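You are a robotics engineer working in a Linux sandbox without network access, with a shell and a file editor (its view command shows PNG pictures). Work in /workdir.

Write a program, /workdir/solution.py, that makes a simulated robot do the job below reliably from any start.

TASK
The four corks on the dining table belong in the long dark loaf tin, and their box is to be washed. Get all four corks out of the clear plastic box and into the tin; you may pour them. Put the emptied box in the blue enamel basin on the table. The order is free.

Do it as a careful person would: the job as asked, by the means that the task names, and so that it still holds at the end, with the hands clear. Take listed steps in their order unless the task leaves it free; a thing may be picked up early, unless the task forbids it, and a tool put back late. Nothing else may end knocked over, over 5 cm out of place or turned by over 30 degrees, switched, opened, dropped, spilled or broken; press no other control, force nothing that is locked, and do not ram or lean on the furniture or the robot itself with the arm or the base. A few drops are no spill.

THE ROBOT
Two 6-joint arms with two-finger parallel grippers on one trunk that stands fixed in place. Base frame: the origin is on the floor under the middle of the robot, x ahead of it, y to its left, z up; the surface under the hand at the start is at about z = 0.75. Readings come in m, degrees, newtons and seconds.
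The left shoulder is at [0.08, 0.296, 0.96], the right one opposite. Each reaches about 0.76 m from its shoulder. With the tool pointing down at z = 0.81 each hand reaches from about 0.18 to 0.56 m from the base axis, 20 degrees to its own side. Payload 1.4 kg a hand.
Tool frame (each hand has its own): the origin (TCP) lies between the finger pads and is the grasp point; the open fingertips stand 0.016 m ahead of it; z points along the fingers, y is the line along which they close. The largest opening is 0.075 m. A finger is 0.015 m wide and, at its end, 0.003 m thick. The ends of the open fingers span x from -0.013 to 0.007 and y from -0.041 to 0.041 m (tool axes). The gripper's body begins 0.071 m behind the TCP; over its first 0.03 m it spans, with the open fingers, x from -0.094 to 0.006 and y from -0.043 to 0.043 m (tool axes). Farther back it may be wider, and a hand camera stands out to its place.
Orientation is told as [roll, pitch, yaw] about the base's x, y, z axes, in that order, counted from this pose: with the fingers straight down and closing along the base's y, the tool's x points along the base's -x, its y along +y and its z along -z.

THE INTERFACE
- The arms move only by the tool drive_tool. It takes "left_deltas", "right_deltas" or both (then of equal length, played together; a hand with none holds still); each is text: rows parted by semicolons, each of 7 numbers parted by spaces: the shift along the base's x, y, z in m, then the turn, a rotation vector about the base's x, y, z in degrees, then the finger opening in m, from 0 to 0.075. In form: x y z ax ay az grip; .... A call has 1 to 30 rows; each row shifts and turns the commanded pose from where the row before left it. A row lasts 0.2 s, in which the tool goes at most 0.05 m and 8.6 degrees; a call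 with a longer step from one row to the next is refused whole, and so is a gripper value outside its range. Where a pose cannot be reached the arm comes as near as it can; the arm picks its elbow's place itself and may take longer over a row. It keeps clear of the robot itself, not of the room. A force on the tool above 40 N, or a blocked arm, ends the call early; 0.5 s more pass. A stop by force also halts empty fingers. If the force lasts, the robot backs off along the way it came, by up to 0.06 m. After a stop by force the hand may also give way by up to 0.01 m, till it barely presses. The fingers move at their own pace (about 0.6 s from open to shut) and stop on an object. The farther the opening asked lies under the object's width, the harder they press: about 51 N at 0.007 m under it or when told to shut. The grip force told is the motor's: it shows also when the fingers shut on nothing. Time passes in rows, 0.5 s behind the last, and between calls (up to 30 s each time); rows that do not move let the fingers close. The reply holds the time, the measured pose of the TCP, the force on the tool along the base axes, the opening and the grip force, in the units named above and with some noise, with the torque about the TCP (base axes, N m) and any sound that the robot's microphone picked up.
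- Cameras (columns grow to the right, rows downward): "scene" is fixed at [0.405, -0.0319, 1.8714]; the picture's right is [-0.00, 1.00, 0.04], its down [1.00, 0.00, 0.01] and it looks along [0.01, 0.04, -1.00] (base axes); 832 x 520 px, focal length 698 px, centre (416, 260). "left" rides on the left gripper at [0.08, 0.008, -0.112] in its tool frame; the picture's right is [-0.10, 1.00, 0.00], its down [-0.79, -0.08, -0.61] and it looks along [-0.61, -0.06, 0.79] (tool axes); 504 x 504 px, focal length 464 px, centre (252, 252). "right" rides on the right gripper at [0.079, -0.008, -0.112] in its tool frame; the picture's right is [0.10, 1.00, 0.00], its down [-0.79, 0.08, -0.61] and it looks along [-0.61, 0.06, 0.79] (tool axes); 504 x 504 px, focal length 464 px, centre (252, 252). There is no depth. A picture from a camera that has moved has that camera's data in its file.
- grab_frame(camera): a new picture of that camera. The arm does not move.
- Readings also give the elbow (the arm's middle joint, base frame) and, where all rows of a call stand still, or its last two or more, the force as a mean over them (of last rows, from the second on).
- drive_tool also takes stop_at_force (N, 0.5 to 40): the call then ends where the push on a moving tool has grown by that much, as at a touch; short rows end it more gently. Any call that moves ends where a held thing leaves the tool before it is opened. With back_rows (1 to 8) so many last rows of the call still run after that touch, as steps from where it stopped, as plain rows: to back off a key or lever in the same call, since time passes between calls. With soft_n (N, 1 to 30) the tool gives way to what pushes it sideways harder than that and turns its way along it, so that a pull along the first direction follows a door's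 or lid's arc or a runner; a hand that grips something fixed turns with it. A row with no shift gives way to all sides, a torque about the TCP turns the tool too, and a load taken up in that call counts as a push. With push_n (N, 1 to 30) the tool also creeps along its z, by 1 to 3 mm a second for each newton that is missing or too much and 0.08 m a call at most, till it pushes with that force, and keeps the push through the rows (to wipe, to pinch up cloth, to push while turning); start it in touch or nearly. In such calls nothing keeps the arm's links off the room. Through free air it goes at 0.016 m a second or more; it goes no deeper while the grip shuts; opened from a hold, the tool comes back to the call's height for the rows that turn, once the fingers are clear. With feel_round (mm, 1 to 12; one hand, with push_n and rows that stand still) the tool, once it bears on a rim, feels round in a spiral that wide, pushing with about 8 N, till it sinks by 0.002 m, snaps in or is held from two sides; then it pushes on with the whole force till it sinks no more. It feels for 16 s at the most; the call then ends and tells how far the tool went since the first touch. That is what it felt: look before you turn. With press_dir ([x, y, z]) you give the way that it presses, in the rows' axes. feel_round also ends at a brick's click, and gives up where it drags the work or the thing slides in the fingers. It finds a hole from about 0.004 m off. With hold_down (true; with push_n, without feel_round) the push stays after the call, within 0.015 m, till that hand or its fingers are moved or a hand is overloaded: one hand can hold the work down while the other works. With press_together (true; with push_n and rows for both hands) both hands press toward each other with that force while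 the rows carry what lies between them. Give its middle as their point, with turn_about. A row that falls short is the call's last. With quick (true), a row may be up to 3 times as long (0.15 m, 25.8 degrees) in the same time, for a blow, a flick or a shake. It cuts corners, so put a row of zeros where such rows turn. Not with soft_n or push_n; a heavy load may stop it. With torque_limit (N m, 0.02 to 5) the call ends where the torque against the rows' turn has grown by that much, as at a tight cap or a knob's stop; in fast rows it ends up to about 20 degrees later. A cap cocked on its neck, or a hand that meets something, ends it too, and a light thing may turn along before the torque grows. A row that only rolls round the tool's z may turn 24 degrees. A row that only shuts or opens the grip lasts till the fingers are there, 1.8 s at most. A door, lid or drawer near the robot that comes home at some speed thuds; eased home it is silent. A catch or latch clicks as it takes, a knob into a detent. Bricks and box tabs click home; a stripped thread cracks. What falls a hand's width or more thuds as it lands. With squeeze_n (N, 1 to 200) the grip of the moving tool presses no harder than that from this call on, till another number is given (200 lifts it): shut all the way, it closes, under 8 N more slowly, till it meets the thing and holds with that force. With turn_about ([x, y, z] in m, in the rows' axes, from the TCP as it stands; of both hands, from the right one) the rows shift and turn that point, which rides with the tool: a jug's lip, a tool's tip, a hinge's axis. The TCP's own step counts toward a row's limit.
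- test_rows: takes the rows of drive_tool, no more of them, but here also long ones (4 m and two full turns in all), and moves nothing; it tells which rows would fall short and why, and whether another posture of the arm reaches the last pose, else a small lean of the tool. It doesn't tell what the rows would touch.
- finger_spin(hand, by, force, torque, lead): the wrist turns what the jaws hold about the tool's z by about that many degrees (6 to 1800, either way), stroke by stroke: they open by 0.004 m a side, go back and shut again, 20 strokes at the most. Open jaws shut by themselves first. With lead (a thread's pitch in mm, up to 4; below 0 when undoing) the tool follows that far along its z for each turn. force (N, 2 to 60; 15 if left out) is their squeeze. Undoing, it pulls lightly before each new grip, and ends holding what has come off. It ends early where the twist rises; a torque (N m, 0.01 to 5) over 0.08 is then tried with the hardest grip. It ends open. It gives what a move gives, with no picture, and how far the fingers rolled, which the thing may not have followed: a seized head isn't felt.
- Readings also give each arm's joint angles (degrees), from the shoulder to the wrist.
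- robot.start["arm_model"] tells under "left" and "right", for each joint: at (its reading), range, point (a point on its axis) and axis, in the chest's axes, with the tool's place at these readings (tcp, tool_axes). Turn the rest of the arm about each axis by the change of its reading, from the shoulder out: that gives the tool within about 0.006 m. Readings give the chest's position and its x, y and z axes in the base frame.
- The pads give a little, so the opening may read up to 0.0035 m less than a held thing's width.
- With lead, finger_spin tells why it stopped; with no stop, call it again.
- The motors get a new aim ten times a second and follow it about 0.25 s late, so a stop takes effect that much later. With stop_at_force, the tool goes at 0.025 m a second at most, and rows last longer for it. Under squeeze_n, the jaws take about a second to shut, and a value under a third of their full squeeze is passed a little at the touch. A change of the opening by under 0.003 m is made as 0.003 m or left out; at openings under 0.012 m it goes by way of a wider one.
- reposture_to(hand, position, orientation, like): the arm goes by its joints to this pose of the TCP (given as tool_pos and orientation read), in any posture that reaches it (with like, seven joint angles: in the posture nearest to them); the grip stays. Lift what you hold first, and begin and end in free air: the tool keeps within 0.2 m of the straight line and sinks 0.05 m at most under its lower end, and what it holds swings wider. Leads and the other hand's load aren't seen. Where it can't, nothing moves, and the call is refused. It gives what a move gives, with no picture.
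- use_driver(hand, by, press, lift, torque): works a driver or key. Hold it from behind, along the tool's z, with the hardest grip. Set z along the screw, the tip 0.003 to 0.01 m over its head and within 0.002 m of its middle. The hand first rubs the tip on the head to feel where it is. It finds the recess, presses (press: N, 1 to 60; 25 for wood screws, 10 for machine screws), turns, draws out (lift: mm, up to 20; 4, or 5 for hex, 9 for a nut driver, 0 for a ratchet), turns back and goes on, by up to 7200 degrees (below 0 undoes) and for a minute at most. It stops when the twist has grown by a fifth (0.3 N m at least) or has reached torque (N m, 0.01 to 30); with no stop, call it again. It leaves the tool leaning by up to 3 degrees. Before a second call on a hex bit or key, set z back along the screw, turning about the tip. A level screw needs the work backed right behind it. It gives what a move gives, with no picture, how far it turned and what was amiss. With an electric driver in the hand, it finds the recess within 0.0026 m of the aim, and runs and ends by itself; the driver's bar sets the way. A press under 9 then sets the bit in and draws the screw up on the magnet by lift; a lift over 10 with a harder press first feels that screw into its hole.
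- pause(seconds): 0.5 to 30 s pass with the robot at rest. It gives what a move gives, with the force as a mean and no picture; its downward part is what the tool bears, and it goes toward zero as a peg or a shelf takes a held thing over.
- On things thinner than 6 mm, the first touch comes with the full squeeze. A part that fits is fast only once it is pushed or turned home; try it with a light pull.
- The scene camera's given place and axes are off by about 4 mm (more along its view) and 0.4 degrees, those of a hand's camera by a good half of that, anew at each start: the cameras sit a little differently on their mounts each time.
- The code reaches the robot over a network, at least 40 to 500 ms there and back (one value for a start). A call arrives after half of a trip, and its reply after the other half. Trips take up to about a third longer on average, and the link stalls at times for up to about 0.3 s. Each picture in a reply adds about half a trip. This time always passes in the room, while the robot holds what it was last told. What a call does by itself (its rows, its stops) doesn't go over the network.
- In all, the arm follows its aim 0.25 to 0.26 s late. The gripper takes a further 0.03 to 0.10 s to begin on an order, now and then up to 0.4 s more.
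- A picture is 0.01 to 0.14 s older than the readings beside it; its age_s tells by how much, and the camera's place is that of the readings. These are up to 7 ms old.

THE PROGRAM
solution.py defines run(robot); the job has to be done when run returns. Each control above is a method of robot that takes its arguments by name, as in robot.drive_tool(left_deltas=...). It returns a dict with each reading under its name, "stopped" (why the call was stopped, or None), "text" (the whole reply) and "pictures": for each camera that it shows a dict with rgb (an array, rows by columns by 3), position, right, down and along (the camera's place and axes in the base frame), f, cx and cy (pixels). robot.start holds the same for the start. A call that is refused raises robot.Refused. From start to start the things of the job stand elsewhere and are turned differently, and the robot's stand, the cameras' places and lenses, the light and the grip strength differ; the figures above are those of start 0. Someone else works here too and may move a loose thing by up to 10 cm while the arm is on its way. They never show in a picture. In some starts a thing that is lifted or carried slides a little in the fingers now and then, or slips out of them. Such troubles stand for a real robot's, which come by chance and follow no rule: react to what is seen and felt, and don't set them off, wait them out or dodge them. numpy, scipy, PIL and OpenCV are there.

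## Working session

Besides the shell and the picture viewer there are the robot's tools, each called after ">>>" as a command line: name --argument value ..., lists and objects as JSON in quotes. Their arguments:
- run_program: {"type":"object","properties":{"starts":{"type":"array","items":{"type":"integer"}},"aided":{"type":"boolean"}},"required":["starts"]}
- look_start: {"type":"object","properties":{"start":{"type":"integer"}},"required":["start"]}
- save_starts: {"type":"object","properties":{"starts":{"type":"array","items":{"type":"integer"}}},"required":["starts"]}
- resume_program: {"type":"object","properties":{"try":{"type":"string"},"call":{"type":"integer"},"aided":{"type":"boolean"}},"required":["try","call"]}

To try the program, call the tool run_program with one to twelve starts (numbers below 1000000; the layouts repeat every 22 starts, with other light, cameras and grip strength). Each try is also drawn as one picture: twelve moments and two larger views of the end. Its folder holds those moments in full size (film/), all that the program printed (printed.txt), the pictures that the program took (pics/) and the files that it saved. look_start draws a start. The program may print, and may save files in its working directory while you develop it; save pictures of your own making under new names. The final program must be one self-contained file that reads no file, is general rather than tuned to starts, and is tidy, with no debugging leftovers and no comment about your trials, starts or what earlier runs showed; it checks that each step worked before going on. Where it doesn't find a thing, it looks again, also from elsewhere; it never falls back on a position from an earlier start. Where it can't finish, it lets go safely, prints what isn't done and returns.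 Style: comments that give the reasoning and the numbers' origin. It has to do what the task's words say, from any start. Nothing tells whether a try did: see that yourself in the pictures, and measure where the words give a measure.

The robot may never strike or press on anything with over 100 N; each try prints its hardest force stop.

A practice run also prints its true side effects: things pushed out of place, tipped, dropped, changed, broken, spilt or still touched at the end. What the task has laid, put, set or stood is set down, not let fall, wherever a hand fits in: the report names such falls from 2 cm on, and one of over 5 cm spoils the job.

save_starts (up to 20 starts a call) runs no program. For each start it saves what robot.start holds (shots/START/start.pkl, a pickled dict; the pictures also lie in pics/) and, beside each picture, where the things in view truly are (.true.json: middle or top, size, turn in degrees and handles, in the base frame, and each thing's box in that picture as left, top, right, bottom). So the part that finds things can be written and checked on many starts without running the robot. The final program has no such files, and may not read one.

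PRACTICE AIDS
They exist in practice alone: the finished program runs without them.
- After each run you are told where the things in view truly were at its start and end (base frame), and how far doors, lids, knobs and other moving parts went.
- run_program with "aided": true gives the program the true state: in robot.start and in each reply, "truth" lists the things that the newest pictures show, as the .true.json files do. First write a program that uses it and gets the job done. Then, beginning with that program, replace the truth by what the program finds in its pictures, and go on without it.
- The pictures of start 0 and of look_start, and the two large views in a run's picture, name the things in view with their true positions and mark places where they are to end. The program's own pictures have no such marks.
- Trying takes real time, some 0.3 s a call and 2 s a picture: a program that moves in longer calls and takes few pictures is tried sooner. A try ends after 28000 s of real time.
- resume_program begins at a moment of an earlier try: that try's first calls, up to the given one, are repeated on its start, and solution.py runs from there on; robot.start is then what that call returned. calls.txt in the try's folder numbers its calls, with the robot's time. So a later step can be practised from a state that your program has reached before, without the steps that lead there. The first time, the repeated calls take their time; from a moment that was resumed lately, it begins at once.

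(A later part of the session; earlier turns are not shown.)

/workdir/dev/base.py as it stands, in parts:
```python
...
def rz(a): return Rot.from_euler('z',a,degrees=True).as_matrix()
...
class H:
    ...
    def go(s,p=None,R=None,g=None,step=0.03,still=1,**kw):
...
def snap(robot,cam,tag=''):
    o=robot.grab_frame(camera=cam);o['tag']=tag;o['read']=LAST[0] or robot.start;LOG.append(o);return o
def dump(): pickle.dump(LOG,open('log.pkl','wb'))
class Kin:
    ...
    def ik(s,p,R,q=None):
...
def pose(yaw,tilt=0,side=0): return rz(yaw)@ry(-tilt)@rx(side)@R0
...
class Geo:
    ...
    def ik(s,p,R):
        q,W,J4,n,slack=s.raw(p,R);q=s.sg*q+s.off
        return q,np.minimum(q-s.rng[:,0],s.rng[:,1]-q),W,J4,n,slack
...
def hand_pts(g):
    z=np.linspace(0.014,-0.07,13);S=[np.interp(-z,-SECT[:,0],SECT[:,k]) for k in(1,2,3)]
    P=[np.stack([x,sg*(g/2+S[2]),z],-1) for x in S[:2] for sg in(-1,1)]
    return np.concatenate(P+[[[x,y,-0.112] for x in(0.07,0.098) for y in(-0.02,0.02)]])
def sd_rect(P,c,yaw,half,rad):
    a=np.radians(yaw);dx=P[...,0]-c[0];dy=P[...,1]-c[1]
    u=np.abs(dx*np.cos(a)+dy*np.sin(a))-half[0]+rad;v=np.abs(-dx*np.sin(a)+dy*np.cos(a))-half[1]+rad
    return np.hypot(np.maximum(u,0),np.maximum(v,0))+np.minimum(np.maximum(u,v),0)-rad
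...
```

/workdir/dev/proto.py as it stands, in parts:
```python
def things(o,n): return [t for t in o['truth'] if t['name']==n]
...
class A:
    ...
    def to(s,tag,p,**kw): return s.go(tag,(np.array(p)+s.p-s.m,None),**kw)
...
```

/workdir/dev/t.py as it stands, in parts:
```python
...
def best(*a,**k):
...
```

```bash
cd /workdir; cat runs/006*/printed.txt | cut -c1-220 | (head -60; echo ...; tail -36)
```

```text
  3.3 l park [ 217.  479. 1020.] err [-3. -1. -0.] F [-2.3, -2.8, -2.2] w 0.075 0.2   
           co(500,10,768|90,0) ti(383,-192,785|-161,0) co(500,70,768|90,0) co(440,10,768|90,0) co(440,70,768|90,0) bo(470,40,785|90,0) ba(490,300,786|90,0)
  7.2 r park [ 198. -499. 1017.] err [-2.  1. -3.] F [-1.6, 4.0, -2.0] w 0.075 0.1   
           co(500,10,768|90,0) ti(383,-192,785|-161,0) co(500,70,768|90,0) co(440,10,768|90,0) co(440,70,768|90,0) bo(470,40,785|90,0) ba(490,300,786|90,0)
plan (np.float64(0.0), np.float64(20.0), np.float64(-15.0)) 0.003845227007365547 9.940209192092809
 13.0 r hover [439.  10. 852.] err [-1. -1. -1.] F [9.1, 8.4, 0.6] w 0.044 0.0   
           co(500,10,768|90,0) ti(383,-192,785|-161,0) co(500,70,768|90,0) co(440,10,768|90,0) co(440,70,768|90,0) bo(470,40,785|90,0) ba(490,300,786|90,0)
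 14.8 r mid [440.   4. 830.] err [-1. -6. 20.] F [2.2, 3.5, 8.1] w 0.0442 1.1   
           co(500,9,770|90,4) ti(383,-192,785|-161,0) co(500,69,775|90,4) co(440,9,770|90,4) co(440,68,775|90,4) bo(470,37,790|90,4) ba(490,300,786|90,0)
 17.0 r down [450.   6. 791.] err [10. -9. 26.] F [1.8, -0.4, 2.1] w 0.044 0.4   
           co(499,19,768|85,0) ti(383,-192,785|-161,0) co(509,66,771|69,20) co(440,44,770|40,14) co(433,70,769|99,3) bo(470,66,785|88,0) ba(490,300,786|90,0)
 20.5 r grip [447.  19. 781.] err [ -3.  13. -10.] F [3.9, 4.4, 4.2] w 0.012 11.3   
           co(500,25,773|83,3) ti(383,-192,785|-161,0) co(508,70,771|64,3) co(441,56,772|32,3) co(433,91,770|97,3) bo(474,75,788|85,3) ba(490,300,786|90,0)
 22.4 r lift [440.  16. 869.] err [-11.   9. -21.] F [-6.4, -6.8, -1.4] w 0.0024 22.9   
           co(492,19,858|81,15) ti(383,-192,785|-161,0) co(500,62,846|62,15) co(433,50,853|30,15) co(426,84,844|97,15) bo(467,71,863|84,15) ba(490,300,786|90,0)
 27.6 r park [ 199. -502. 1014.] err [-1. -2. -6.] F [-1.3, 3.1, -2.8] w 0.0748 0.0   
           co(495,33,768|58,82) ti(383,-192,785|-161,0) co(501,61,768|57,0) co(437,38,768|43,0) co(428,75,768|103,0) bo(461,24,785|81,0) ba(490,300,786|90,0)
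plan (np.float64(80.0), np.float64(25.0), np.float64(15.0)) 0.00921479855914404 14.55628533274944
 33.5 r hover [441.  35. 854.] err [ 4. -3.  1.] F [1.6, 0.8, 1.3] w 0.0438 0.1   
           co(495,33,768|58,82) ti(383,-192,785|-161,0) co(501,61,768|57,0) co(437,38,768|43,0) co(428,75,768|103,0) bo(461,24,785|81,0) ba(490,300,786|90,0)
 35.5 r mid [438.  38. 810.] err [ 5. -2.  3.] F [0.7, 0.2, 2.2] w 0.0438 0.1   
           co(495,33,768|58,82) ti(383,-192,785|-161,0) co(501,61,768|57,0) co(437,38,768|43,0) co(428,75,768|103,0) bo(461,24,785|81,0) ba(490,300,786|90,0)
 37.4 r down [436.  38. 782.] err [ 5. -2.  1.] F [0.1, 0.5, 1.1] w 0.0438 0.0   
           co(495,33,768|58,82) ti(383,-192,785|-161,0) co(501,61,768|57,0) co(437,38,768|43,0) co(428,75,768|103,0) bo(461,24,785|81,0) ba(490,300,786|90,0)
 39.6 r grip [436.  38. 779.] err [ 4. -3. -2.] F [3.2, 1.2, -0.4] w 0.0302 16.1   
           co(495,33,768|57,82) ti(383,-192,785|-161,0) co(502,61,768|57,0) co(438,38,769|41,7) co(428,75,768|103,0) bo(461,24,785|81,0) ba(490,300,786|90,0)
 41.5 r lift [434.  36. 871.] err [  2.  -4. -10.] F [-2.0, -1.5, -2.1] w 0.0302 16.4   
           co(495,33,768|57,82) ti(383,-192,785|-161,0) co(502,61,768|57,0) co(436,37,861|41,7) co(428,75,768|103,0) bo(461,24,785|81,0) ba(490,300,786|90,0)
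place (np.float64(0.015124972652884722), np.float64(54.725865043634364), -130)
 46.7 r carry [ 451. -167.  869.] err [3. 2. 2.] F [0.2, 0.1, 2.1] w 0.0302 16.3   
           co(495,33,768|57,82) ti(383,-192,785|-161,0) co(502,61,768|57,0) co(458,-176,859|-88,5) co(428,75,768|103,0) bo(461,24,785|81,0) ba(490,300,786|90,0)
 49.1 r lower [ 449. -170.  785.] err [ 3.  2. -0.] F [0.4, 0.4, 2.5] w 0.0302 15.9   
           co(495,33,768|57,82) ti(383,-192,785|-161,0) co(502,61,768|57,0) co(456,-179,775|-88,5) co(428,75,768|103,0) bo(461,24,785|81,0) ba(490,300,786|90,0)
 50.4 r open [ 448. -170.  784.] err [ 2.  1. -1.] F [0.8, 0.6, 1.2] w 0.0442 0.1   
           co(495,33,768|57,82) ti(383,-192,785|-161,0) co(502,61,768|57,0) co(457,-178,768|-88,0) co(428,75,768|103,0) bo(461,24,785|81,0) ba(490,300,786|90,0)
 52.2 r out [ 442. -172.  872.] err [ -4.  -0. -13.] F [0.6, -0.3, -2.2] w 0.0442 0.1   
           co(495,33,768|57,82) ti(383,-192,785|-161,0) co(502,61,768|57,0) co(455,-179,768|-86,0) co(428,75,768|103,0) bo(461,24,785|81,0) ba(490,300,786|90,0)
 56.1 r park [ 198. -502. 1015.] err [-2. -2. -5.] F [-1.1, 2.5, -1.4] w 0.075 0.2   
           co(495,33,768|57,82) ti(383,-192,785|-161,0) co(502,61,768|57,0) co(455,-179,768|-86,0) co(428,75,768|103,0) bo(461,24,785|81,0) ba(490,300,786|90,0)
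plan (np.float64(90.0), np.float64(35.0), np.float64(10.0)) -0.006356997405920908 29.41663170496426
 62.2 r hover [433.  73. 857.] err [ 5. -2.  4.] F [0.4, -0.1, 1.8] w 0.0452 0.1   
           co(495,33,768|57,82) ti(383,-192,785|-161,0) co(502,61,768|57,0) co(455,-179,768|-86,0) co(428,75,768|103,0) bo(461,24,785|81,0) ba(490,300,786|90,0)
 64.2 r mid [429.  74. 810.] err [ 7. -3.  4.] F [1.4, -1.3, 1.8] w 0.0452 0.0   
           co(494,34,768|79,82) ti(383,-192,785|-161,0) co(500,62,768|58,0) co(455,-179,768|-86,0) co(426,75,768|104,0) bo(459,25,785|82,0) ba(490,300,786|90,0)
 66.0 r down [426.  76. 784.] err [ 7. -3.  5.] F [0.1, -0.6, 1.3] w 0.0452 0.1   
           co(489,39,768|122,82) ti(383,-192,785|-161,0) co(494,67,768|58,0) co(455,-179,768|-86,0) co(421,80,768|105,0) bo(453,29,785|83,0) ba(490,300,786|90,0)
 68.4 r grip [422.  75. 779.] err [ 3. -3.  0.] F [2.6, 2.4, 0.8] w 0.0304 16.1   
           co(489,39,768|126,82) ti(383,-192,785|-161,0) co(493,67,768|58,0) co(455,-179,768|-86,0) co(424,79,768|105,1) bo(453,30,785|83,0) ba(490,300,786|90,0)
 70.3 r lift [419.  73. 862.] err [ -1.  -6. -17.] F [3.8, 3.5, -2.9] w 0.0304 16.3   
           co(489,39,768|128,82) ti(383,-192,785|-161,0) co(493,67,768|58,0) co(455,-179,768|-86,0) co(420,77,849|105,2) bo(452,30,785|83,0) ba(490,300,786|90,0)
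place (np.float64(-0.0017041601363618764), np.float64(27.69070850820077), 0)
 74.2 r carry [ 322. -217.  865.] err [ 4. -2. -2.] F [0.4, 0.6, 1.3] w 0.0304 16.6   
           co(489,39,768|128,82) ti(383,-192,785|-161,0) co(493,67,768|58,0) co(455,-179,768|-86,0) co(322,-205,859|105,2) bo(452,30,785|83,0) ba(490,300,786|90,0)
 76.7 r lower [ 318. -216.  786.] err [ 4. -4. -3.] F [-0.9, -0.3, 1.3] w 0.0304 16.6   
           co(489,39,768|128,82) ti(383,-192,785|-161,0) co(493,67,768|58,0) co(455,-179,768|-86,0) co(318,-204,780|105,2) bo(452,30,785|83,0) ba(490,300,786|90,0)
 78.0 r open [ 317. -215.  786.] err [ 4. -3. -3.] F [0.1, -0.2, 1.3] w 0.0444 0.0   
           co(489,39,768|128,82) ti(383,-192,785|-161,0) co(493,67,768|58,0) co(455,-179,768|-86,0) co(316,-201,768|105,0) bo(452,30,785|83,0) ba(490,300,786|90,0)
 79.8 r out [ 311. -215.  878.] err [ -2.  -3. -11.] F [-1.0, -0.8, -1.6] w 0.0444 0.1   
           co(489,39,768|128,82) ti(383,-192,785|-161,0) co(493,67,768|58,0) co(455,-179,768|-86,0) co(315,-201,768|105,0) bo(452,30,785|83,0) ba(490,300,786|90,0)
 84.5 r park [ 202. -501. 1012.] err [ 2. -1. -8.] F [-0.7, 2.2, -1.5] w 0.075 0.0   
...
157.8 r lower [ 398. -169.  844.] err [38. 31. 69.] F [-8.2, -3.6, 34.8] w 0.0406 24.5   
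           co(408,-186,768|79,82) ti(383,-191,785|-161,0) co(401,-152,841|56,10) co(455,-179,768|-85,0) co(315,-200,768|105,0) bo(337,-176,855|65,0) ba(490,300,786|90,0)
159.1 r open [ 413. -166.  848.] err [15.  3.  4.] F [-4.6, -2.4, 22.6] w 0.0444 4.0   
           co(408,-186,768|79,82) ti(383,-191,785|-161,0) co(415,-151,842|52,11) co(455,-179,768|-85,0) co(315,-200,768|105,0) bo(350,-172,855|63,0) ba(490,300,786|90,0)
160.8 r out [ 359. -198.  880.] err [-39. -29. -64.] F [-0.3, -0.3, -1.7] w 0.0436 0.2   
           co(408,-186,768|79,82) ti(383,-191,785|-161,0) co(367,-171,838|54,0) co(455,-179,768|-85,0) co(315,-200,768|105,0) bo(305,-187,855|60,0) ba(490,300,786|90,0)
164.9 r park [ 199. -501. 1024.] err [-1. -1.  4.] F [-0.6, 2.9, -3.3] w 0.0746 0.1   
           co(408,-186,768|79,82) ti(383,-191,785|-161,0) co(367,-171,838|54,0) co(455,-179,768|-85,0) co(315,-200,768|105,0) bo(305,-187,855|60,0) ba(490,300,786|90,0)
171.3 l hover [ 337. -133.  875.] err [ 0. -2.  9.] F [-2.0, 5.1, 1.8] w 0.05 0.1   
           co(408,-186,768|79,82) ti(383,-191,785|-161,0) co(367,-171,838|54,0) co(455,-179,768|-85,0) co(315,-200,768|105,0) bo(305,-187,855|60,0) ba(490,300,786|90,0)
173.9 l down [ 346. -150.  844.] err [  9. -20.  47.] F [1.5, -3.2, 13.3] w 0.0498 0.0   
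           co(408,-186,768|79,82) ti(383,-191,785|-161,0) co(376,-189,838|54,0) co(455,-179,768|-85,0) co(315,-200,768|105,0) bo(314,-205,855|59,0) ba(490,300,786|90,0)
175.5 l grip [ 346. -157.  846.] err [ 0. -8.  2.] F [0.4, -1.4, 12.4] w 0.0022 55.5   
           co(408,-186,768|79,82) ti(383,-192,785|-161,0) co(375,-197,840|60,3) co(455,-179,768|-85,0) co(315,-200,768|105,0) bo(320,-202,858|59,3) ba(490,300,786|90,0)
177.4 l lift [ 334. -131.  900.] err [-11.  19. -43.] F [-4.5, 6.1, -1.7] w 0.002 54.8   
           co(408,-186,768|79,82) ti(383,-192,785|-161,0) co(363,-169,886|61,7) co(455,-179,768|-85,0) co(315,-200,768|105,0) bo(310,-177,907|59,7) ba(490,300,786|90,0)
182.8 l carry [523. 357. 901.] err [1. 1. 1.] F [-0.4, -0.5, 1.0] w 0.002 54.6   
           co(408,-186,768|79,82) ti(383,-192,785|-161,0) co(547,306,891|61,6) co(455,-179,768|-85,0) co(315,-200,768|105,0) bo(494,298,913|60,6) ba(490,300,786|90,0)
185.4 l lower [522. 356. 834.] err [1. 2. 1.] F [-0.1, 0.3, 0.6] w 0.002 54.8   
           co(408,-186,768|79,82) ti(383,-192,785|-161,0) co(546,305,824|61,6) co(455,-179,768|-85,0) co(315,-200,768|105,0) bo(492,298,846|60,6) ba(490,300,786|90,0)
186.5 l lower [522. 357. 829.] err [1. 2. 0.] F [0.0, -0.2, 1.3] w 0.002 54.7   
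           co(408,-186,768|79,82) ti(383,-192,785|-161,0) co(545,305,818|61,6) co(455,-179,768|-85,0) co(315,-200,768|105,0) bo(492,298,841|60,6) ba(490,300,786|90,0)
187.6 l lower [522. 356. 825.] err [2. 2. 1.] F [0.4, -0.3, 1.1] w 0.002 54.7   
           co(408,-186,768|79,82) ti(383,-192,785|-161,0) co(546,306,814|61,6) co(455,-179,768|-85,0) co(315,-200,768|105,0) bo(493,298,836|60,6) ba(490,300,786|90,0)
188.7 l lower [523. 356. 820.] err [2. 2. 1.] F [-1.1, -0.4, 1.2] w 0.002 55.1   
           co(408,-186,768|79,82) ti(383,-192,785|-161,0) co(547,306,809|61,6) co(455,-179,768|-85,0) co(315,-200,768|105,0) bo(493,298,831|60,6) ba(490,300,786|90,0)
189.9 l lower [523. 356. 815.] err [2. 1. 1.] F [0.2, -0.4, 1.3] w 0.002 54.6   
           co(408,-186,768|79,82) ti(383,-192,785|-161,0) co(547,306,804|61,6) co(455,-179,768|-85,0) co(315,-200,768|105,0) bo(493,298,827|60,6) ba(490,300,786|90,0)
191.0 l lower [523. 356. 809.] err [2. 2. 1.] F [-0.9, 0.6, 0.7] w 0.002 55.0   
           co(408,-186,768|79,82) ti(383,-192,785|-161,0) co(547,306,799|61,6) co(455,-179,768|-85,0) co(315,-200,768|105,0) bo(493,298,821|60,6) ba(490,300,786|90,0)
192.7 l open [522. 356. 808.] err [ 1.  2. -1.] F [-0.6, 0.5, 2.0] w 0.04 0.0   
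           co(408,-186,768|79,82) ti(383,-192,785|-161,0) co(541,304,790|55,2) co(455,-179,768|-85,0) co(315,-200,768|105,0) bo(488,301,809|59,2) ba(490,300,786|90,0)
194.4 l out [518. 355. 895.] err [ -2.   1. -13.] F [-0.1, -0.4, -2.9] w 0.04 0.1   
           co(408,-186,768|79,82) ti(383,-192,785|-161,0) co(541,304,790|55,2) co(455,-179,768|-85,0) co(315,-200,768|105,0) bo(488,301,809|59,2) ba(490,300,786|90,0)
197.8 l park [ 222.  481. 1016.] err [ 2.  1. -4.] F [0.9, 2.2, 0.9] w 0.04 0.1   
           co(408,-186,768|79,82) ti(383,-192,785|-161,0) co(541,304,790|55,2) co(455,-179,768|-85,0) co(315,-200,768|105,0) bo(488,301,809|59,2) ba(490,300,786|90,0)
```

```bash
cd /workdir; cat > dev/t5.py <<'E'
from t import *
for thmax in(120,135,150):
  for lipz in(0.86,):
      for t in (30,40,50):
        for dl in(135,112,90,68,45):
          print(thmax,lipz,t,dl,[ '%.0f(%d,%d)'%best(1,t,0.0,dl,r,thmax,lipz)[:3] for r in(0.45,0.5,0.55,0.6,0.65,0.7)],best(1,t,0.0,dl,0.6,thmax,lipz)[3:])
E
python3 dev/t5.py | sed 's/np.float64//'
```

```text
120 0.86 30 135 ['-70(-20,-45)', '-57(-20,-45)', '-42(-25,-45)', '-29(-55,-35)', '-23(-25,-20)', '-19(0,10)'] (array([  18.,   95.,   42., -117.,  128., -125.]), (0.759))
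120 0.86 30 112 ['-59(-5,5)', '-47(-5,-25)', '-33(-10,-20)', '-20(-30,-10)', '-13(0,5)', '-10(20,25)'] (array([  18.,   88.,   53., -108.,  135., -135.]), (0.774))
120 0.86 30 90 ['-44(10,30)', '-32(10,25)', '-21(5,25)', '-11(35,30)', '-3(40,40)', '-3(40,40)'] (array([  18.,   70.,   86.,  -99.,  129., -129.]), (0.807))
120 0.86 30 68 ['-27(30,55)', '-18(25,65)', '-12(5,75)', '-7(15,90)', '-1(45,105)', '1(50,125)'] (array([   8.,   54.,  115.,  -95.,   91., -124.]), (0.808))
120 0.86 30 45 ['-25(25,125)', '-21(20,145)', '-21(20,140)', '-21(20,150)', '-21(30,160)', '-21(40,155)'] (array([  -6.,   47.,  121.,  -88.,   48., -135.]), (0.824))
120 0.86 40 135 ['-68(-20,-55)', '-55(-20,-55)', '-42(-25,-50)', '-31(-30,-40)', '-27(-30,-20)', '-26(-25,5)'] (array([  17.,   93.,   49., -118.,  121., -125.]), (0.749))
120 0.86 40 112 ['-57(5,-10)', '-45(5,-30)', '-31(0,-25)', '-20(-10,-15)', '-13(-30,0)', '-12(0,40)'] (array([  18.,   84.,   63., -108.,  130., -134.]), (0.775))
120 0.86 40 90 ['-38(25,20)', '-27(20,15)', '-17(15,20)', '-8(0,30)', '-2(30,40)', '-1(45,80)'] (array([  16.,   63.,   97.,  -96.,  119., -124.]), (0.808))
120 0.86 40 68 ['-17(20,55)', '-12(15,70)', '-8(25,85)', '-2(50,105)', '1(50,120)', '0(60,120)'] (array([  -3.,   49.,  119.,  -90.,   58., -119.]), (0.821))
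120 0.86 40 45 ['-2(30,45)', '-15(30,45)', '-18(30,45)', '-22(20,55)', '-3(0,35)', '-1(15,35)'] (array([  20.,   77.,   42.,  -28.,  163., -140.]), (0.846))
120 0.86 50 135 ['-66(-20,-55)', '-54(-20,-55)', '-41(-20,-55)', '-33(-25,-40)', '-30(-35,-15)', '-30(-20,-10)'] (array([  15.,   87.,   65., -121.,  112., -121.]), (0.745))
120 0.86 50 112 ['-53(0,-25)', '-41(-5,-35)', '-29(0,-30)', '-18(-5,-20)', '-12(-10,-5)', '-12(-5,-5)'] (array([  17.,   80.,   72., -106.,  126., -132.]), (0.779))
120 0.86 50 90 ['-31(5,10)', '-20(15,5)', '-11(20,15)', '-5(15,25)', '1(0,40)', '2(40,75)'] (array([  15.,   59.,  102.,  -92.,  114., -123.]), (0.813))
120 0.86 50 68 ['-10(0,65)', '-7(25,85)', '-4(35,110)', '-4(20,110)', '-4(35,110)', '-4(60,110)'] (array([  -9.,   46.,  117.,  -80.,   38., -121.]), (0.836))
120 0.86 50 45 ['12(15,50)', '11(20,45)', '12(30,45)', '10(30,40)', '11(15,40)', '12(0,40)'] (array([ 19.,  84.,  14.,  37., 168., -98.]), (0.878))
135 0.86 30 135 ['-70(-20,-50)', '-58(-20,-45)', '-49(-25,-35)', '-47(-55,-10)', '-46(-25,5)', '-46(0,5)'] (array([  13.,   87.,   76., -135.,  102., -102.]), (0.716))
135 0.86 30 112 ['-61(-5,-25)', '-48(-5,-20)', '-43(-10,-5)', '-39(-30,20)', '-38(0,30)', '-38(20,30)'] (array([  12.,   81.,   87., -127.,  101., -113.]), (0.732))
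135 0.86 30 90 ['-55(10,10)', '-45(10,20)', '-34(5,25)', '-28(35,40)', '-26(40,60)', '-26(40,60)'] (array([  16.,   78.,   87., -116.,  111., -133.]), (0.755))
135 0.86 30 68 ['-48(30,55)', '-38(25,60)', '-30(5,70)', '-24(15,75)', '-23(45,110)', '-22(50,120)'] (array([  14.,   71.,   98., -109.,  107., -141.]), (0.762))
135 0.86 30 45 ['-46(25,100)', '-38(20,110)', '-31(20,120)', '-25(20,135)', '-21(30,150)', '-21(40,160)'] (array([   2.,   62.,  118., -113.,   71., -140.]), (0.772))
135 0.86 40 135 ['-68(-20,-65)', '-56(-20,-55)', '-51(-25,-30)', '-50(-30,-10)', '-50(-30,-10)', '-50(-25,-10)'] (array([   9.,   87.,   79., -136.,   90.,  -98.]), (0.711))
135 0.86 40 112 ['-58(5,-35)', '-46(5,-25)', '-40(0,-10)', '-38(-10,15)', '-37(-30,20)', '-37(0,20)'] (array([  10.,   80.,   90., -126.,   94., -115.]), (0.735))
135 0.86 40 90 ['-50(25,10)', '-40(20,15)', '-30(15,20)', '-23(0,30)', '-23(30,25)', '-23(45,70)'] (array([  16.,   75.,   89., -110.,  112., -138.]), (0.764))
135 0.86 40 68 ['-40(20,50)', '-31(15,60)', '-25(25,70)', '-19(50,80)', '-18(50,110)', '-15(60,120)'] (array([  10.,   64.,  111., -106.,   92., -136.]), (0.772))
135 0.86 40 45 ['-37(40,105)', '-32(30,120)', '-25(30,135)', '-24(45,145)', '-24(50,145)', '-24(40,150)'] (array([  -7.,   56.,  121., -105.,   47., -137.]), (0.791))
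135 0.86 50 135 ['-66(-20,-70)', '-54(-20,-60)', '-50(-20,-35)', '-50(-25,-25)', '-50(-35,-25)', '-50(-20,-30)'] (array([  10.,   89.,   74., -130.,   89., -112.]), (0.711))
135 0.86 50 112 ['-53(0,-40)', '-43(-5,-30)', '-36(0,-15)', '-33(-5,5)', '-33(-10,5)', '-33(-5,5)'] (array([  11.,   78.,   92., -121.,   92., -122.]), (0.743))
135 0.86 50 90 ['-43(5,5)', '-33(15,10)', '-25(20,20)', '-20(15,25)', '-19(0,60)', '-17(40,75)'] (array([  16.,   70.,   96., -105.,  109., -137.]), (0.77))
135 0.86 50 68 ['-32(0,55)', '-26(25,65)', '-20(35,75)', '-14(20,90)', '-10(35,110)', '-7(60,125)'] (array([   2.,   57.,  120., -102.,   67., -131.]), (0.787))
135 0.86 50 45 ['-32(20,115)', '-29(40,135)', '-29(30,135)', '-29(30,135)', '-29(60,135)', '-29(45,140)'] (array([  -4.,   46.,  127.,  -89.,   53., -147.]), (0.812))
150 0.86 30 135 ['-71(-20,-35)', '-71(-20,-20)', '-71(-25,-10)', '-71(-55,-15)', '-71(-25,-15)', '-71(0,-15)'] (array([  12.,  102.,   53., -133.,   91., -112.]), (0.669))
150 0.86 30 112 ['-67(-5,-10)', '-65(-5,15)', '-65(-10,20)', '-65(-30,20)', '-65(0,20)', '-65(20,15)'] (array([  10.,   94.,   70., -132.,   89., -119.]), (0.68))
150 0.86 30 90 ['-61(10,15)', '-57(10,35)', '-56(5,55)', '-56(35,50)', '-56(40,50)', '-56(40,50)'] (array([  11.,   88.,   81., -128.,   91., -133.]), (0.698))
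150 0.86 30 68 ['-59(30,55)', '-52(25,65)', '-50(5,85)', '-50(15,85)', '-50(45,85)', '-50(50,85)'] (array([  10.,   84.,   90., -125.,   89., -141.]), (0.711))
150 0.86 30 45 ['-61(25,100)', '-52(20,105)', '-45(20,115)', '-43(20,135)', '-43(30,135)', '-43(40,135)'] (array([   2.,   79.,  104., -130.,   71., -140.]), (0.724))
150 0.86 40 135 ['-70(-20,-40)', '-70(-20,-30)', '-70(-25,-30)', '-70(-30,-35)', '-70(-30,-35)', '-70(-25,-35)'] (array([  14.,  109.,   36., -117.,   91., -131.]), (0.671))
150 0.86 40 112 ['-63(5,-15)', '-61(5,5)', '-61(0,5)', '-61(-10,5)', '-61(-30,5)', '-61(0,5)'] (array([  12.,   93.,   70., -125.,   91., -133.]), (0.688))
150 0.86 40 90 ['-55(25,10)', '-50(20,25)', '-48(15,45)', '-48(0,40)', '-48(30,40)', '-48(45,40)'] (array([  12.,   85.,   86., -122.,   92., -140.]), (0.713))
150 0.86 40 68 ['-54(20,55)', '-45(15,60)', '-42(25,65)', '-41(50,100)', '-41(50,100)', '-41(60,100)'] (array([  -0.,   78.,  102., -128.,   62., -127.]), (0.728))
150 0.86 40 45 ['-56(40,100)', '-48(30,105)', '-40(30,115)', '-37(45,135)', '-34(50,150)', '-34(40,150)'] (array([  -1.,   72.,  113., -125.,   62., -142.]), (0.737))
150 0.86 50 135 ['-66(-20,-60)', '-65(-20,-45)', '-65(-20,-45)', '-65(-25,-45)', '-65(-35,-50)', '-65(-20,-50)'] (array([  13.,  104.,   44., -114.,   89., -139.]), (0.679))
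150 0.86 50 112 ['-56(0,-25)', '-54(-5,-5)', '-54(0,-5)', '-54(-5,-5)', '-54(-10,-5)', '-54(-5,-5)'] (array([  12.,   89.,   75., -119.,   91., -140.]), (0.702))
150 0.86 50 90 ['-51(5,10)', '-42(15,15)', '-41(20,15)', '-40(15,55)', '-40(0,55)', '-40(40,55)'] (array([   3.,   78.,  101., -127.,   66., -125.]), (0.73))
150 0.86 50 68 ['-49(0,55)', '-40(25,60)', '-36(35,65)', '-35(20,95)', '-33(35,105)', '-33(60,110)'] (array([  -1.,   72.,  110., -121.,   58., -133.]), (0.74))
150 0.86 50 45 ['-48(20,100)', '-42(40,110)', '-36(30,125)', '-29(30,135)', '-29(60,140)', '-29(45,150)'] (array([  -4.,   65.,  120., -116.,   54., -146.]), (0.755))
```

```bash
cd /workdir; cat > dev/pour.py <<'E'
HAND=np.array([[x,y,z] for x in(-.094,.012) for y in(-.06,.06) for z in(-.06,-.1)]+[[.095,y,z] for y in(-.025,.025) for z in (-.11,-.14)])
def pour_path(G,t,dl,spot,thmax,lipz,ps0):
    th=np.arange(0,thmax+1,7.5);ps=np.arange(-180,180,2.5)
    d=np.array([np.cos(np.radians(dl)),np.sin(np.radians(dl)),0])
    lip=d*0.064/np.abs(d).max()*(0.92 if dl%90 else 1)
    Rt=Rot.from_rotvec(np.radians(th)[:,None]*np.cross([0,0,1],d)).as_matrix()
    Rb=Rot.from_euler('z',ps[:,None],degrees=True).as_matrix()[None]@Rt[:,None]
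    L=np.zeros((len(th),1,3));L[...,:2]=spot[:2];L[:,0,2]=lipz+0.07*np.clip(np.cos(np.radians(th)),0,1)
    p=L+Rb@(np.array([0,-0.064,-0.012])-lip);R=Rb@pose(0,t)
    q,m,W,J4,n,slack=G.ik(p,R)
    low=np.min([W[...,2]-0.04,J4[...,2]-0.04,(W-0.07*n)[...,2]-0.03,(p[...,None,:]+HAND@R.swapaxes(-1,-2))[...,2].min(-1)],0)
    sc=np.minimum(np.minimum(m.min(-1),25),np.minimum((low-0.8)*500,(np.minimum(W[...,0],J4[...,0])-0.2)*500))
    cost=np.exp(-sc/4)*1000;V=cost[0]+1e6*(np.abs(ps-ps0)>60);bp=[]
    for i in range(1,len(th)):
        dq=np.abs(q[i][:,None]-q[i-1][None]).max(-1)
        c=V[None]+dq**2*0.3+(ps[:,None]-ps[None])**2*0.3;bp.append(c.argmin(1));V=c.min(1)+cost[i]
    path=[V.argmin()]
    for b in bp[::-1]: path.append(b[path[-1]])
    return [(th[i],ps[j],p[i,j],R[i,j],sc[i,j],q[i,j]) for i,j in enumerate(path[::-1])]
def run(robot):
    L=A(robot,'left');Rr=A(robot,'right');up=np.array([0,0,1.])
    L.go('park',([0.22,0.48,1.02],pose(40,10)))
    o=snap(robot,'scene','survey');box=things(o,'food box')[0];tin=things(o,'loaf tin')[0]
    t=52;p=np.array(box['centre'])+[0,-0.064,0];p[2]=0.808;R=pose(0,t)
    Rr.go('hover',(p+0.12*up,R),(p+0.06*up,R),g=0.04);snap(robot,'right','hover')
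    Rr.to('down',p,step=0.015);snap(robot,'right','down');Rr.go('grip',g=0.0)
    Rr.go('lift',(Rr.p+0.1*up,None),step=0.02);snap(robot,'right','held')
    path=pour_path(Rr.G,t,DL,np.array(tin['centre']),135,0.86,50)
    for th,ps,p,R,sc,q in path:
        Rr.go('pour %d %d %d %s'%(th,ps,sc,q.round()),(p,R),still=2)
        if th in(45,90,120,135): snap(robot,'right','pour');snap(robot,'scene','pour')
    Rr.go('back',*[(x[2],x[3]) for x in path[::-1]]);snap(robot,'right','back');snap(robot,'scene','end')
    dump()
DL=20
E
cat dev/base.py dev/proto.py dev/pour.py > solution.py
```

```text
(no output)
```

>>> run_program --starts '[8]' --aided true

```text
start 8: the program ran to its end; ended at 46 s after 39 calls; force stops 0; side effects: food box is still touched; picture: runs/007_start8/film.png
truly, at the start (base frame, m): cork middle [0.5, -0.04, 0.768], turned 90.0 degrees; loaf tin middle [0.409, -0.361, 0.785], turned -60.0 degrees; cork middle [0.5, 0.02, 0.768], turned 90.0 degrees; cork middle [0.44, -0.04, 0.768], turned 90.0 degrees; cork middle [0.44, 0.02, 0.768], turned 90.0 degrees; food box middle [0.47, -0.01, 0.785], turned 90.0 degrees; enamel basin middle [0.49, 0.25, 0.786], turned 90.0 degrees
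truly, at the end (base frame, m): cork middle [0.389, -0.269, 0.768], turned 178.0 degrees; loaf tin middle [0.409, -0.361, 0.785], turned -60.0 degrees; cork middle [0.405, -0.3, 0.768], turned 100.0 degrees; cork middle [0.344, -0.309, 0.768], turned 98.0 degrees; cork middle [0.373, -0.302, 0.768], turned 9.0 degrees; food box middle [0.372, -0.407, 0.907], turned 117.0 degrees; enamel basin middle [0.49, 0.25, 0.786], turned 90.0 degrees; napkin middle [0.41, -0.6, 0.752], its own corners [[0.486, -0.677, 0.751], [0.487, -0.67, 0.752], [0.481, -0.672, 0.753], [0.48, -0.673, 0.754]], 26% lying open; fork middle [0.55, -0.58, 0.752], turned 90.0 degrees; salt shaker middle [0.65, -0.32, 0.792], turned 90.0 degrees; pepper shaker middle [0.65, -0.26, 0.792], turned 90.0 degrees; supper plate middle [0.7, -0.58, 0.761], turned 90.0 degrees
405,869|36,59) co(411,-413,903|153,77) co(371,-388,855|-118,16) bo(398,-394,918|156,78) ba(490,250,786|90,0)
 31.5 r pour 90 57 25 [  8.  31.  88.  57. 132. -64.] [ 466. -384.  944.] err [ 1.  2. -0.] F [-2.9, -1.0, -0.7] w 0.0021 60.1   
           co(425,-406,869|155,78) ti(409,-361,785|-60,0) co(399,-400,858|38,59) co(360,-389,874|-30,83) co(370,-391,848|-116,15) bo(400,-387,910|161,85) ba(490,250,786|90,0)
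 33.1 r pour 97 60 25 [ 11.  34.  88.  58. 139. -63.] [ 470. -370.  946.] err [1. 2. 0.] F [-1.5, -0.8, 1.0] w 0.0021 59.8   
           co(428,-404,873|165,85) ti(409,-361,785|-60,0) co(403,-401,862|33,59) co(363,-389,877|-20,90) co(373,-394,852|-114,19) bo(403,-381,912|167,92) ba(490,250,786|90,0)
 34.4 r pour 105 62 25 [ 15.  37.  88.  59. 146. -61.] [ 471. -357.  943.] err [ 1.  2. -2.] F [-0.1, 0.2, 0.0] w 0.0021 59.6   
           co(430,-400,875|175,92) ti(409,-361,785|-60,0) co(404,-400,864|27,60) co(365,-387,879|-10,97) co(374,-395,854|-112,24) bo(405,-374,912|172,99) ba(490,250,786|90,0)
 35.6 r pour 112 65 25 [ 17.  41.  88.  61. 153. -59.] [ 472. -344.  940.] err [ 1.  1. -3.] F [-0.3, -0.1, 1.0] w 0.0021 60.2   
           co(431,-399,878|-175,100) ti(409,-361,785|-60,0) co(405,-400,867|18,62) co(365,-387,881|0,105) co(375,-398,857|-111,30) bo(405,-369,911|177,107) ba(490,250,786|90,0)
 36.9 r pour 120 67 18 [ 20.  44.  88.  63. 160. -55.] [ 471. -332.  938.] err [ 1. -1. -2.] F [-2.2, -2.9, 1.6] w 0.0021 60.0   
           co(389,-269,768|178,82) ti(409,-361,785|-60,0) co(404,-298,768|100,82) co(346,-312,768|91,180) co(371,-303,776|19,77) bo(405,-363,911|-177,114) ba(490,250,786|90,0)
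 38.6 r pour 127 70 11 [ 22.  49.  87.  68. 166. -49.] [ 468. -321.  932.] err [-1. -2. -2.] F [-1.3, -2.2, -0.1] w 0.0021 59.7   
           co(389,-269,768|178,82) ti(409,-361,785|-60,0) co(405,-300,768|100,82) co(344,-309,768|98,180) co(373,-302,768|9,82) bo(401,-357,911|-172,122) ba(490,250,786|90,0)
 40.0 r pour 135 75 4 [ 24.  53.  89.  71. 174. -43.] [ 464. -306.  928.] err [-0. -1. -1.] F [0.1, -0.8, 0.8] w 0.0021 59.5   
           co(389,-269,768|178,82) ti(409,-361,785|-60,0) co(405,-300,768|100,82) co(344,-309,768|98,180) co(373,-302,768|9,82) bo(400,-350,909|-165,130) ba(490,250,786|90,0)
 45.3 r back [ 402. -467.  918.] err [ 1. -3.  0.] F [1.0, -1.1, 0.4] w 0.0021 59.7   
           co(389,-269,768|178,82) ti(409,-361,785|-60,0) co(405,-300,768|100,82) co(344,-309,768|98,180) co(373,-302,768|9,82) bo(372,-407,907|117,4) ba(490,250,786|90,0)
```

```bash
cd /workdir; cat runs/007*/printed.txt | cut -c1-200 
```

```text
  3.4 l park [ 219.  476. 1018.] err [-1. -4. -2.] F [-0.8, -2.9, -2.9] w 0.0749 0.1   
           co(500,-40,768|90,0) ti(409,-361,785|-60,0) co(500,20,768|90,0) co(440,-40,768|90,0) co(440,20,768|90,0) bo(470,-10,785|90,0) ba(490,250,786|90,0)
  6.7 r hover [472. -70. 875.] err [2. 4. 7.] F [0.0, 0.6, 1.5] w 0.0399 0.1   
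           co(500,-40,768|90,0) ti(409,-361,785|-60,0) co(500,20,768|90,0) co(440,-40,768|90,0) co(440,20,768|90,0) bo(470,-10,785|90,0) ba(490,250,786|90,0)
  8.7 r down [468. -74. 806.] err [1. 4. 5.] F [-1.3, -0.6, 2.8] w 0.0399 0.1   
           co(500,-40,768|90,0) ti(409,-361,785|-60,0) co(500,20,768|90,0) co(440,-40,768|90,0) co(440,20,768|90,0) bo(470,-10,785|90,0) ba(490,250,786|90,0)
 10.0 r grip [469. -76. 806.] err [1. 3. 5.] F [-1.1, -1.1, 2.0] w 0.0021 59.9   
           co(502,-46,771|84,5) ti(409,-361,785|-60,0) co(518,-11,774|1,87) co(442,-43,771|82,5) co(458,-10,773|-1,87) bo(473,-13,790|87,5) ba(490,250,786|90,0)
 11.8 r lift [463. -80. 888.] err [ -5.  -2. -13.] F [0.5, 0.0, -3.7] w 0.0021 60.3   
           co(494,-52,850|84,4) ti(409,-361,785|-60,0) co(511,-17,851|2,85) co(434,-49,852|82,4) co(476,-14,852|-17,85) bo(465,-19,869|88,4) ba(490,250,786|90,0)
 15.9 r pour 0 30 25 [-41.  11. 115.  31.  42. -61.] [ 397. -464.  916.] err [-4.  0. -1.] F [-1.2, 2.8, -0.6] w 0.0021 59.5   
           co(410,-419,887|113,5) ti(409,-361,785|-60,0) co(357,-391,889|-172,86) co(355,-445,885|111,5) co(327,-417,887|-172,86) bo(367,-404,906|117,5) ba(490,250,786|90,0)
 17.1 r pour 7 30 25 [-38.   9. 112.  36.  50. -61.] [ 397. -464.  921.] err [-3.  1. -8.] F [-0.2, 0.7, -2.1] w 0.0021 60.4   
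           co(406,-422,886|113,6) ti(409,-361,785|-60,0) co(405,-381,886|21,84) co(352,-448,891|111,6) co(372,-393,889|-111,86) bo(365,-406,907|116,6) ba(490,250,786|90,0)
 18.4 r pour 15 32 25 [-34.  10. 106.  43.  57. -63.] [ 404. -465.  937.] err [-1.  0. -1.] F [-2.2, 1.2, -0.7] w 0.0021 59.8   
           co(408,-426,897|116,11) ti(409,-361,785|-60,0) co(405,-386,893|25,79) co(356,-454,908|113,11) co(374,-398,899|-113,83) bo(368,-410,919|119,11) ba(490,250,786|90,0)
 19.8 r pour 22 35 25 [-30.  11. 101.  48.  65. -64.] [ 408. -462.  944.] err [-3.  2. -2.] F [-3.0, 2.6, -2.8] w 0.0021 60.4   
           co(407,-428,899|118,18) ti(409,-361,785|-60,0) co(402,-388,891|28,76) co(358,-456,917|116,18) co(372,-401,901|-116,82) bo(368,-411,922|122,18) ba(490,250,786|90,0)
 21.0 r pour 30 37 25 [-26.  13.  97.  51.  73. -65.] [ 415. -459.  952.] err [-2.  1. -0.] F [-3.0, 0.5, -1.6] w 0.0021 59.4   
           co(417,-418,895|112,26) ti(409,-361,785|-60,0) co(401,-393,890|31,72) co(387,-421,906|115,26) co(376,-363,888|-144,56) bo(371,-413,927|125,26) ba(490,250,786|90,0)
 22.3 r pour 37 40 25 [-22.  15.  93.  54.  80. -66.] [ 421. -455.  958.] err [-3.  1.  0.] F [-3.4, 1.8, -2.1] w 0.0021 59.7   
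           co(417,-420,895|116,33) ti(409,-361,785|-60,0) co(400,-396,889|33,69) co(388,-422,908|119,33) co(374,-367,885|-136,49) bo(373,-413,929|128,33) ba(490,250,786|90,0)
 23.5 r pour 45 42 25 [-17.  17.  91.  56.  88. -66.] [ 429. -449.  961.] err [-2.  0.  0.] F [-3.6, 1.7, -2.6] w 0.0021 60.0   
           co(419,-422,894|121,41) ti(409,-361,785|-60,0) co(401,-399,886|35,66) co(391,-424,909|123,41) co(373,-373,881|-132,41) bo(377,-413,930|132,41) ba(490,250,786|90,0)
 25.2 r pour 52 45 25 [-13.  19.  89.  58.  95. -66.] [ 436. -440.  962.] err [-1.  2. -1.] F [-4.4, -0.5, -2.0] w 0.0021 60.5   
           co(422,-421,892|126,48) ti(409,-361,785|-60,0) co(402,-400,883|37,64) co(395,-423,909|128,48) co(370,-371,873|-131,36) bo(382,-410,929|137,48) ba(490,250,786|90,0)
 26.4 r pour 60 47 25 [ -8.  21.  87.  59. 103. -66.] [ 443. -432.  961.] err [-1.  1. -2.] F [-3.0, 0.3, -1.7] w 0.0021 60.0   
           co(424,-421,889|132,55) ti(409,-361,785|-60,0) co(403,-403,878|37,62) co(398,-422,907|134,55) co(368,-377,867|-128,29) bo(385,-408,926|141,55) ba(490,250,786|90,0)
 27.7 r pour 67 50 25 [ -4.  23.  87.  59. 110. -66.] [ 450. -421.  960.] err [-0.  1. -0.] F [-3.8, -0.6, -2.0] w 0.0021 60.2   
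           co(427,-420,887|138,62) ti(409,-361,785|-60,0) co(405,-403,876|38,61) co(402,-420,907|140,62) co(369,-380,864|-124,24) bo(390,-403,925|146,62) ba(490,250,786|90,0)
 28.9 r pour 75 52 25 [  0.  26.  87.  59. 118. -65.] [ 456. -409.  956.] err [-0.  2. -0.] F [-2.3, -1.1, -0.2] w 0.0021 60.3   
           co(429,-418,884|145,70) ti(409,-361,785|-60,0) co(406,-404,872|37,60) co(405,-416,905|146,70) co(368,-384,859|-121,18) bo(393,-398,921|151,70) ba(490,250,786|90,0)
 30.2 r pour 82 55 25 [  4.  28.  88.  58. 125. -65.] [ 463. -397.  953.] err [2. 2. 2.] F [0.3, -0.3, 1.6] w 0.0021 59.3   
           co(434,-416,882|152,77) ti(409,-361,785|-60,0) co(410,-405,869|36,59) co(411,-413,903|153,77) co(371,-388,855|-118,16) bo(398,-394,918|156,78) ba(490,250,786|90,0)
 31.5 r pour 90 57 25 [  8.  31.  88.  57. 132. -64.] [ 466. -384.  944.] err [ 1.  2. -0.] F [-2.9, -1.0, -0.7] w 0.0021 60.1   
           co(425,-406,869|155,78) ti(409,-361,785|-60,0) co(399,-400,858|38,59) co(360,-389,874|-30,83) co(370,-391,848|-116,15) bo(400,-387,910|161,85) ba(490,250,786|90,0)
 33.1 r pour 97 60 25 [ 11.  34.  88.  58. 139. -63.] [ 470. -370.  946.] err [1. 2. 0.] F [-1.5, -0.8, 1.0] w 0.0021 59.8   
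           co(428,-404,873|165,85) ti(409,-361,785|-60,0) co(403,-401,862|33,59) co(363,-389,877|-20,90) co(373,-394,852|-114,19) bo(403,-381,912|167,92) ba(490,250,786|90,0)
 34.4 r pour 105 62 25 [ 15.  37.  88.  59. 146. -61.] [ 471. -357.  943.] err [ 1.  2. -2.] F [-0.1, 0.2, 0.0] w 0.0021 59.6   
           co(430,-400,875|175,92) ti(409,-361,785|-60,0) co(404,-400,864|27,60) co(365,-387,879|-10,97) co(374,-395,854|-112,24) bo(405,-374,912|172,99) ba(490,250,786|90,0)
 35.6 r pour 112 65 25 [ 17.  41.  88.  61. 153. -59.] [ 472. -344.  940.] err [ 1.  1. -3.] F [-0.3, -0.1, 1.0] w 0.0021 60.2   
           co(431,-399,878|-175,100) ti(409,-361,785|-60,0) co(405,-400,867|18,62) co(365,-387,881|0,105) co(375,-398,857|-111,30) bo(405,-369,911|177,107) ba(490,250,786|90,0)
 36.9 r pour 120 67 18 [ 20.  44.  88.  63. 160. -55.] [ 471. -332.  938.] err [ 1. -1. -2.] F [-2.2, -2.9, 1.6] w 0.0021 60.0   
           co(389,-269,768|178,82) ti(409,-361,785|-60,0) co(404,-298,768|100,82) co(346,-312,768|91,180) co(371,-303,776|19,77) bo(405,-363,911|-177,114) ba(490,250,786|90,0)
 38.6 r pour 127 70 11 [ 22.  49.  87.  68. 166. -49.] [ 468. -321.  932.] err [-1. -2. -2.] F [-1.3, -2.2, -0.1] w 0.0021 59.7   
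           co(389,-269,768|178,82) ti(409,-361,785|-60,0) co(405,-300,768|100,82) co(344,-309,768|98,180) co(373,-302,768|9,82) bo(401,-357,911|-172,122) ba(490,250,786|90,0)
 40.0 r pour 135 75 4 [ 24.  53.  89.  71. 174. -43.] [ 464. -306.  928.] err [-0. -1. -1.] F [0.1, -0.8, 0.8] w 0.0021 59.5   
           co(389,-269,768|178,82) ti(409,-361,785|-60,0) co(405,-300,768|100,82) co(344,-309,768|98,180) co(373,-302,768|9,82) bo(400,-350,909|-165,130) ba(490,250,786|90,0)
 45.3 r back [ 402. -467.  918.] err [ 1. -3.  0.] F [1.0, -1.1, 0.4] w 0.0021 59.7   
           co(389,-269,768|178,82) ti(409,-361,785|-60,0) co(405,-300,768|100,82) co(344,-309,768|98,180) co(373,-302,768|9,82) bo(372,-407,907|117,4) ba(490,250,786|90,0)
```

```bash
cd /workdir; cat > dev/pour.py <<'E'
HAND=np.array([[x,y,z] for x in(-.094,.012) for y in(-.06,.06) for z in(-.06,-.1)]+[[.095,y,z] for y in(-.025,.025) for z in (-.11,-.14)])
up=np.array([0,0,1.])
def pour_path(G,t,dl,side,tin,thmax,lipz,ps0,p0):
    th=np.arange(0,thmax+1,8.5);ps=np.arange(-180,180,2.5)
    d=np.array([np.cos(np.radians(dl)),side*np.sin(np.radians(dl)),0])
    lip=np.array([0.064,side*0.03,0])
    Rt=Rot.from_rotvec(np.radians(th)[:,None]*np.cross([0,0,1],d)).as_matrix()
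    Rz=Rot.from_euler('z',ps[:,None],degrees=True).as_matrix();Rb=Rz[None]@Rt[:,None]
    L=np.zeros((len(th),len(ps),3))+np.array(tin['centre'])-0.025*(Rz@d)
    C=np.array([[x,y,z] for x in(-.06,.06) for y in(-.06,.06) for z in(0,-.07)])
    L[...,2]=lipz-((C-lip)@Rt.swapaxes(-1,-2))[...,2].min(-1)[:,None]
    p=L+Rb@(np.array([0,-side*0.064,-0.012])-lip);R=Rb@pose(0,t)
    q,m,W,J4,n,slack=G.ik(p,R)
    low=np.min([W[...,2]-0.04,J4[...,2]-0.04,(W-0.07*n)[...,2]-0.03,(p[...,None,:]+HAND@R.swapaxes(-1,-2))[...,2].min(-1)],0)
    sc=np.minimum(np.minimum(m.min(-1),25),np.minimum((low-0.8)*500,(np.minimum(W[...,0],J4[...,0])-0.17)*500))
    cost=np.exp(-np.maximum(sc,-30)/4)*1000
    f=np.linspace(0,1,8)[:,None];dp=(ps-ps0+180)%360-180
    Rm=Rot.from_euler('z',(ps0+f*dp).reshape(-1,1),degrees=True).as_matrix().reshape(8,-1,3,3)@pose(0,t)
    mt=G.ik(p0+f[...,None]*(p[0]-p0),Rm)[1].min(-1).min(0)
    V=cost[0]+np.exp(-np.maximum(mt,-30)/4)*1000+dp**2*0.02;bp=[]
    for i in range(1,len(th)):
        dq=np.abs(q[i][:,None]-q[i-1][None]).max(-1)
        c=V[None]+dq**2*0.3+(ps[:,None]-ps[None])**2*0.3;bp.append(c.argmin(1));V=c.min(1)+cost[i]
    path=[V.argmin()]
    for b in bp[::-1]: path.append(b[path[-1]])
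    return V.min(),[(th[i],ps[j],p[i,j],R[i,j],sc[i,j],q[i,j]) for i,j in enumerate(path[::-1])]
def wall_grips(G,box,tin,basin,t,g=0.036):
    out=[]
    for k in range(4):
        for side in(1,-1):
            yaw=(box['yaw']+90*k+180)%360-180;R=pose(yaw,t);p=np.array(box['centre'])+rz(yaw)@[0,-side*0.064,0];p[2]+=0.023
            mm=min(G.ik(p+dz*up,R)[1].min() for dz in(0,0.11))
            P=p+np.r_[hand_pts(g),HAND]@R.T
            cl=min(np.hypot(np.maximum(sd_rect(P,tin['centre'],tin['yaw'],(.125,.065),.01),0),np.maximum(P[:,2]-0.82,0)).min(),np.hypot(np.maximum(np.hypot(*(P[:,:2]-basin['centre'][:2]).T)-.125,0),np.maximum(P[:,2]-0.82,0)).min())
            out.append((min(mm,20,cl*1000),yaw,side,p,R,mm,cl))
    return sorted(out,key=lambda a:-a[0])
def survey(robot,tag):
    o=snap(robot,'scene',tag);return [(things(o,n) or [None])[0] for n in('food box','loaf tin','enamel basin')]
def run(robot):
    L=A(robot,'left');Rr=A(robot,'right')
    LP=([0.22,0.48,1.02],pose(40,10));RP=([0.2,-0.5,1.02],pose(-50,10))
    L.go('park',LP);Rr.go('park',RP)
    box,tin,basin=survey(robot,'survey');t=52
    for k in range(3):
        c=[]
        for s,yaw,side,p,R,mm,cl in wall_grips(Rr.G,box,tin,basin,t):
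            if s>3:
                V,path=pour_path(Rr.G,t,25,side,tin,128,0.845,yaw,p+0.11*up);c.append((V+3000*np.exp(-s/6),yaw,side,p,R,path));print('cand',round(V),yaw,side,round(mm),round(cl*1000),[round(x[4]) for x in path],path[0][1],path[-1][1])
        V,yaw,side,p,R,path=min(c,key=lambda a:a[0])
        Rr.go('hover',(p+0.12*up,R),(p+0.06*up,R),g=0.036);snap(robot,'right','hover')
        b2,_,_=survey(robot,'hover')
        if b2 is None or np.linalg.norm(np.array(b2['centre'])-box['centre'])<0.005: break
        box=b2;print('MOVED')
    Rr.to('down',p,step=0.015);snap(robot,'right','down');Rr.go('grip',g=0.012,still=2);Rr.go('grip',g=0.0,still=2);home=(Rr.m,R)
    Rr.go('lift',(Rr.p+0.11*up,None),step=0.02);snap(robot,'right','held')
    tin=survey(robot,'held')[1] or tin
    for k in range(2):
        V,path=pour_path(Rr.G,t,25,side,tin,128,0.845,yaw,Rr.p)
        Rr.go('carry',path[0][2:4]);t2=survey(robot,'overtin')[1] or tin
        if np.linalg.norm(np.array(t2['centre'])-tin['centre'])<0.005: break
        tin=t2;print('MOVED')
    Rr.go('tilt',*[x[2:4] for x in path[1:11]]);snap(robot,'right','tilted');survey(robot,'tilted')
    for x in path[11:]: Rr.go('pour %d'%x[0],x[2:4],step=0.004,still=0)
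    snap(robot,'right','poured');survey(robot,'poured')
    Rr.go('back',*[x[2:4] for x in path[::-1]]);snap(robot,'right','back')
    Rr.go('return',(home[0]+0.11*up,home[1]));Rr.to('set',home[0],step=0.015);Rr.go('open',g=0.036,still=2);Rr.go('out',(Rr.p+0.1*up,None));Rr.go('park',RP)
    box,tin,basin=survey(robot,'empty')
    for k in range(3):
        s,yaw,side,p,R,mm,cl=max(wall_grips(L.G,box,tin,basin,20),key=lambda a:a[0]-abs(a[1])*0.05);print(yaw,side,mm,cl)
        L.go('hover',(p+0.1*up,R),(p+0.06*up,R),g=0.04)
        snap(robot,'left','boxhover');b2=survey(robot,'boxhover')[0]
        if b2 is None or np.linalg.norm(np.array(b2['centre'])-box['centre'])<0.005: break
        box=b2;print('MOVED')
    L.to('down',p,step=0.015);L.go('grip',g=0.012,still=2);L.go('grip',g=0.0,still=2)
    L.go('lift',(L.p+0.11*up,None),step=0.02);snap(robot,'left','boxheld')
    for k in range(3):
        q=np.array(basin['centre'])+rz(yaw)@[0,-side*0.064,0];q[2]=0.9
        L.go('carry',(q+0.015*up,None),(q,None));snap(robot,'left','overbasin');b2=survey(robot,'overbasin')[2] or basin
        if np.linalg.norm(np.array(b2['centre'])-basin['centre'])<0.005: break
        basin=b2;print('MOVED')
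    q[2]=0.83;L.to('lower',q,step=0.015)
    L.go('open',g=0.04,still=3);L.go('out',(L.p+0.1*up,None));L.go('park',LP)
    snap(robot,'scene','end')
    dump()
E
sed -i "s/ or '','\\\\n          ',brief(o))/ or '','\\\\n          ',brief(o));TR.append((tag,s.side,s.p,s.R,o))/; 1i TR=[]" dev/proto.py
sed -i "s/    dump()/    dump();pickle.dump(TR,open('tr.pkl','wb'))/" dev/pour.py; grep -n TR dev/proto.py | cut -c1-60
cat dev/base.py dev/proto.py dev/pour.py > solution.py
```

```text
1:TR=[]
24:        print('%5.1f'%o['time'],s.side[0],tag,(s.m*1000).
```

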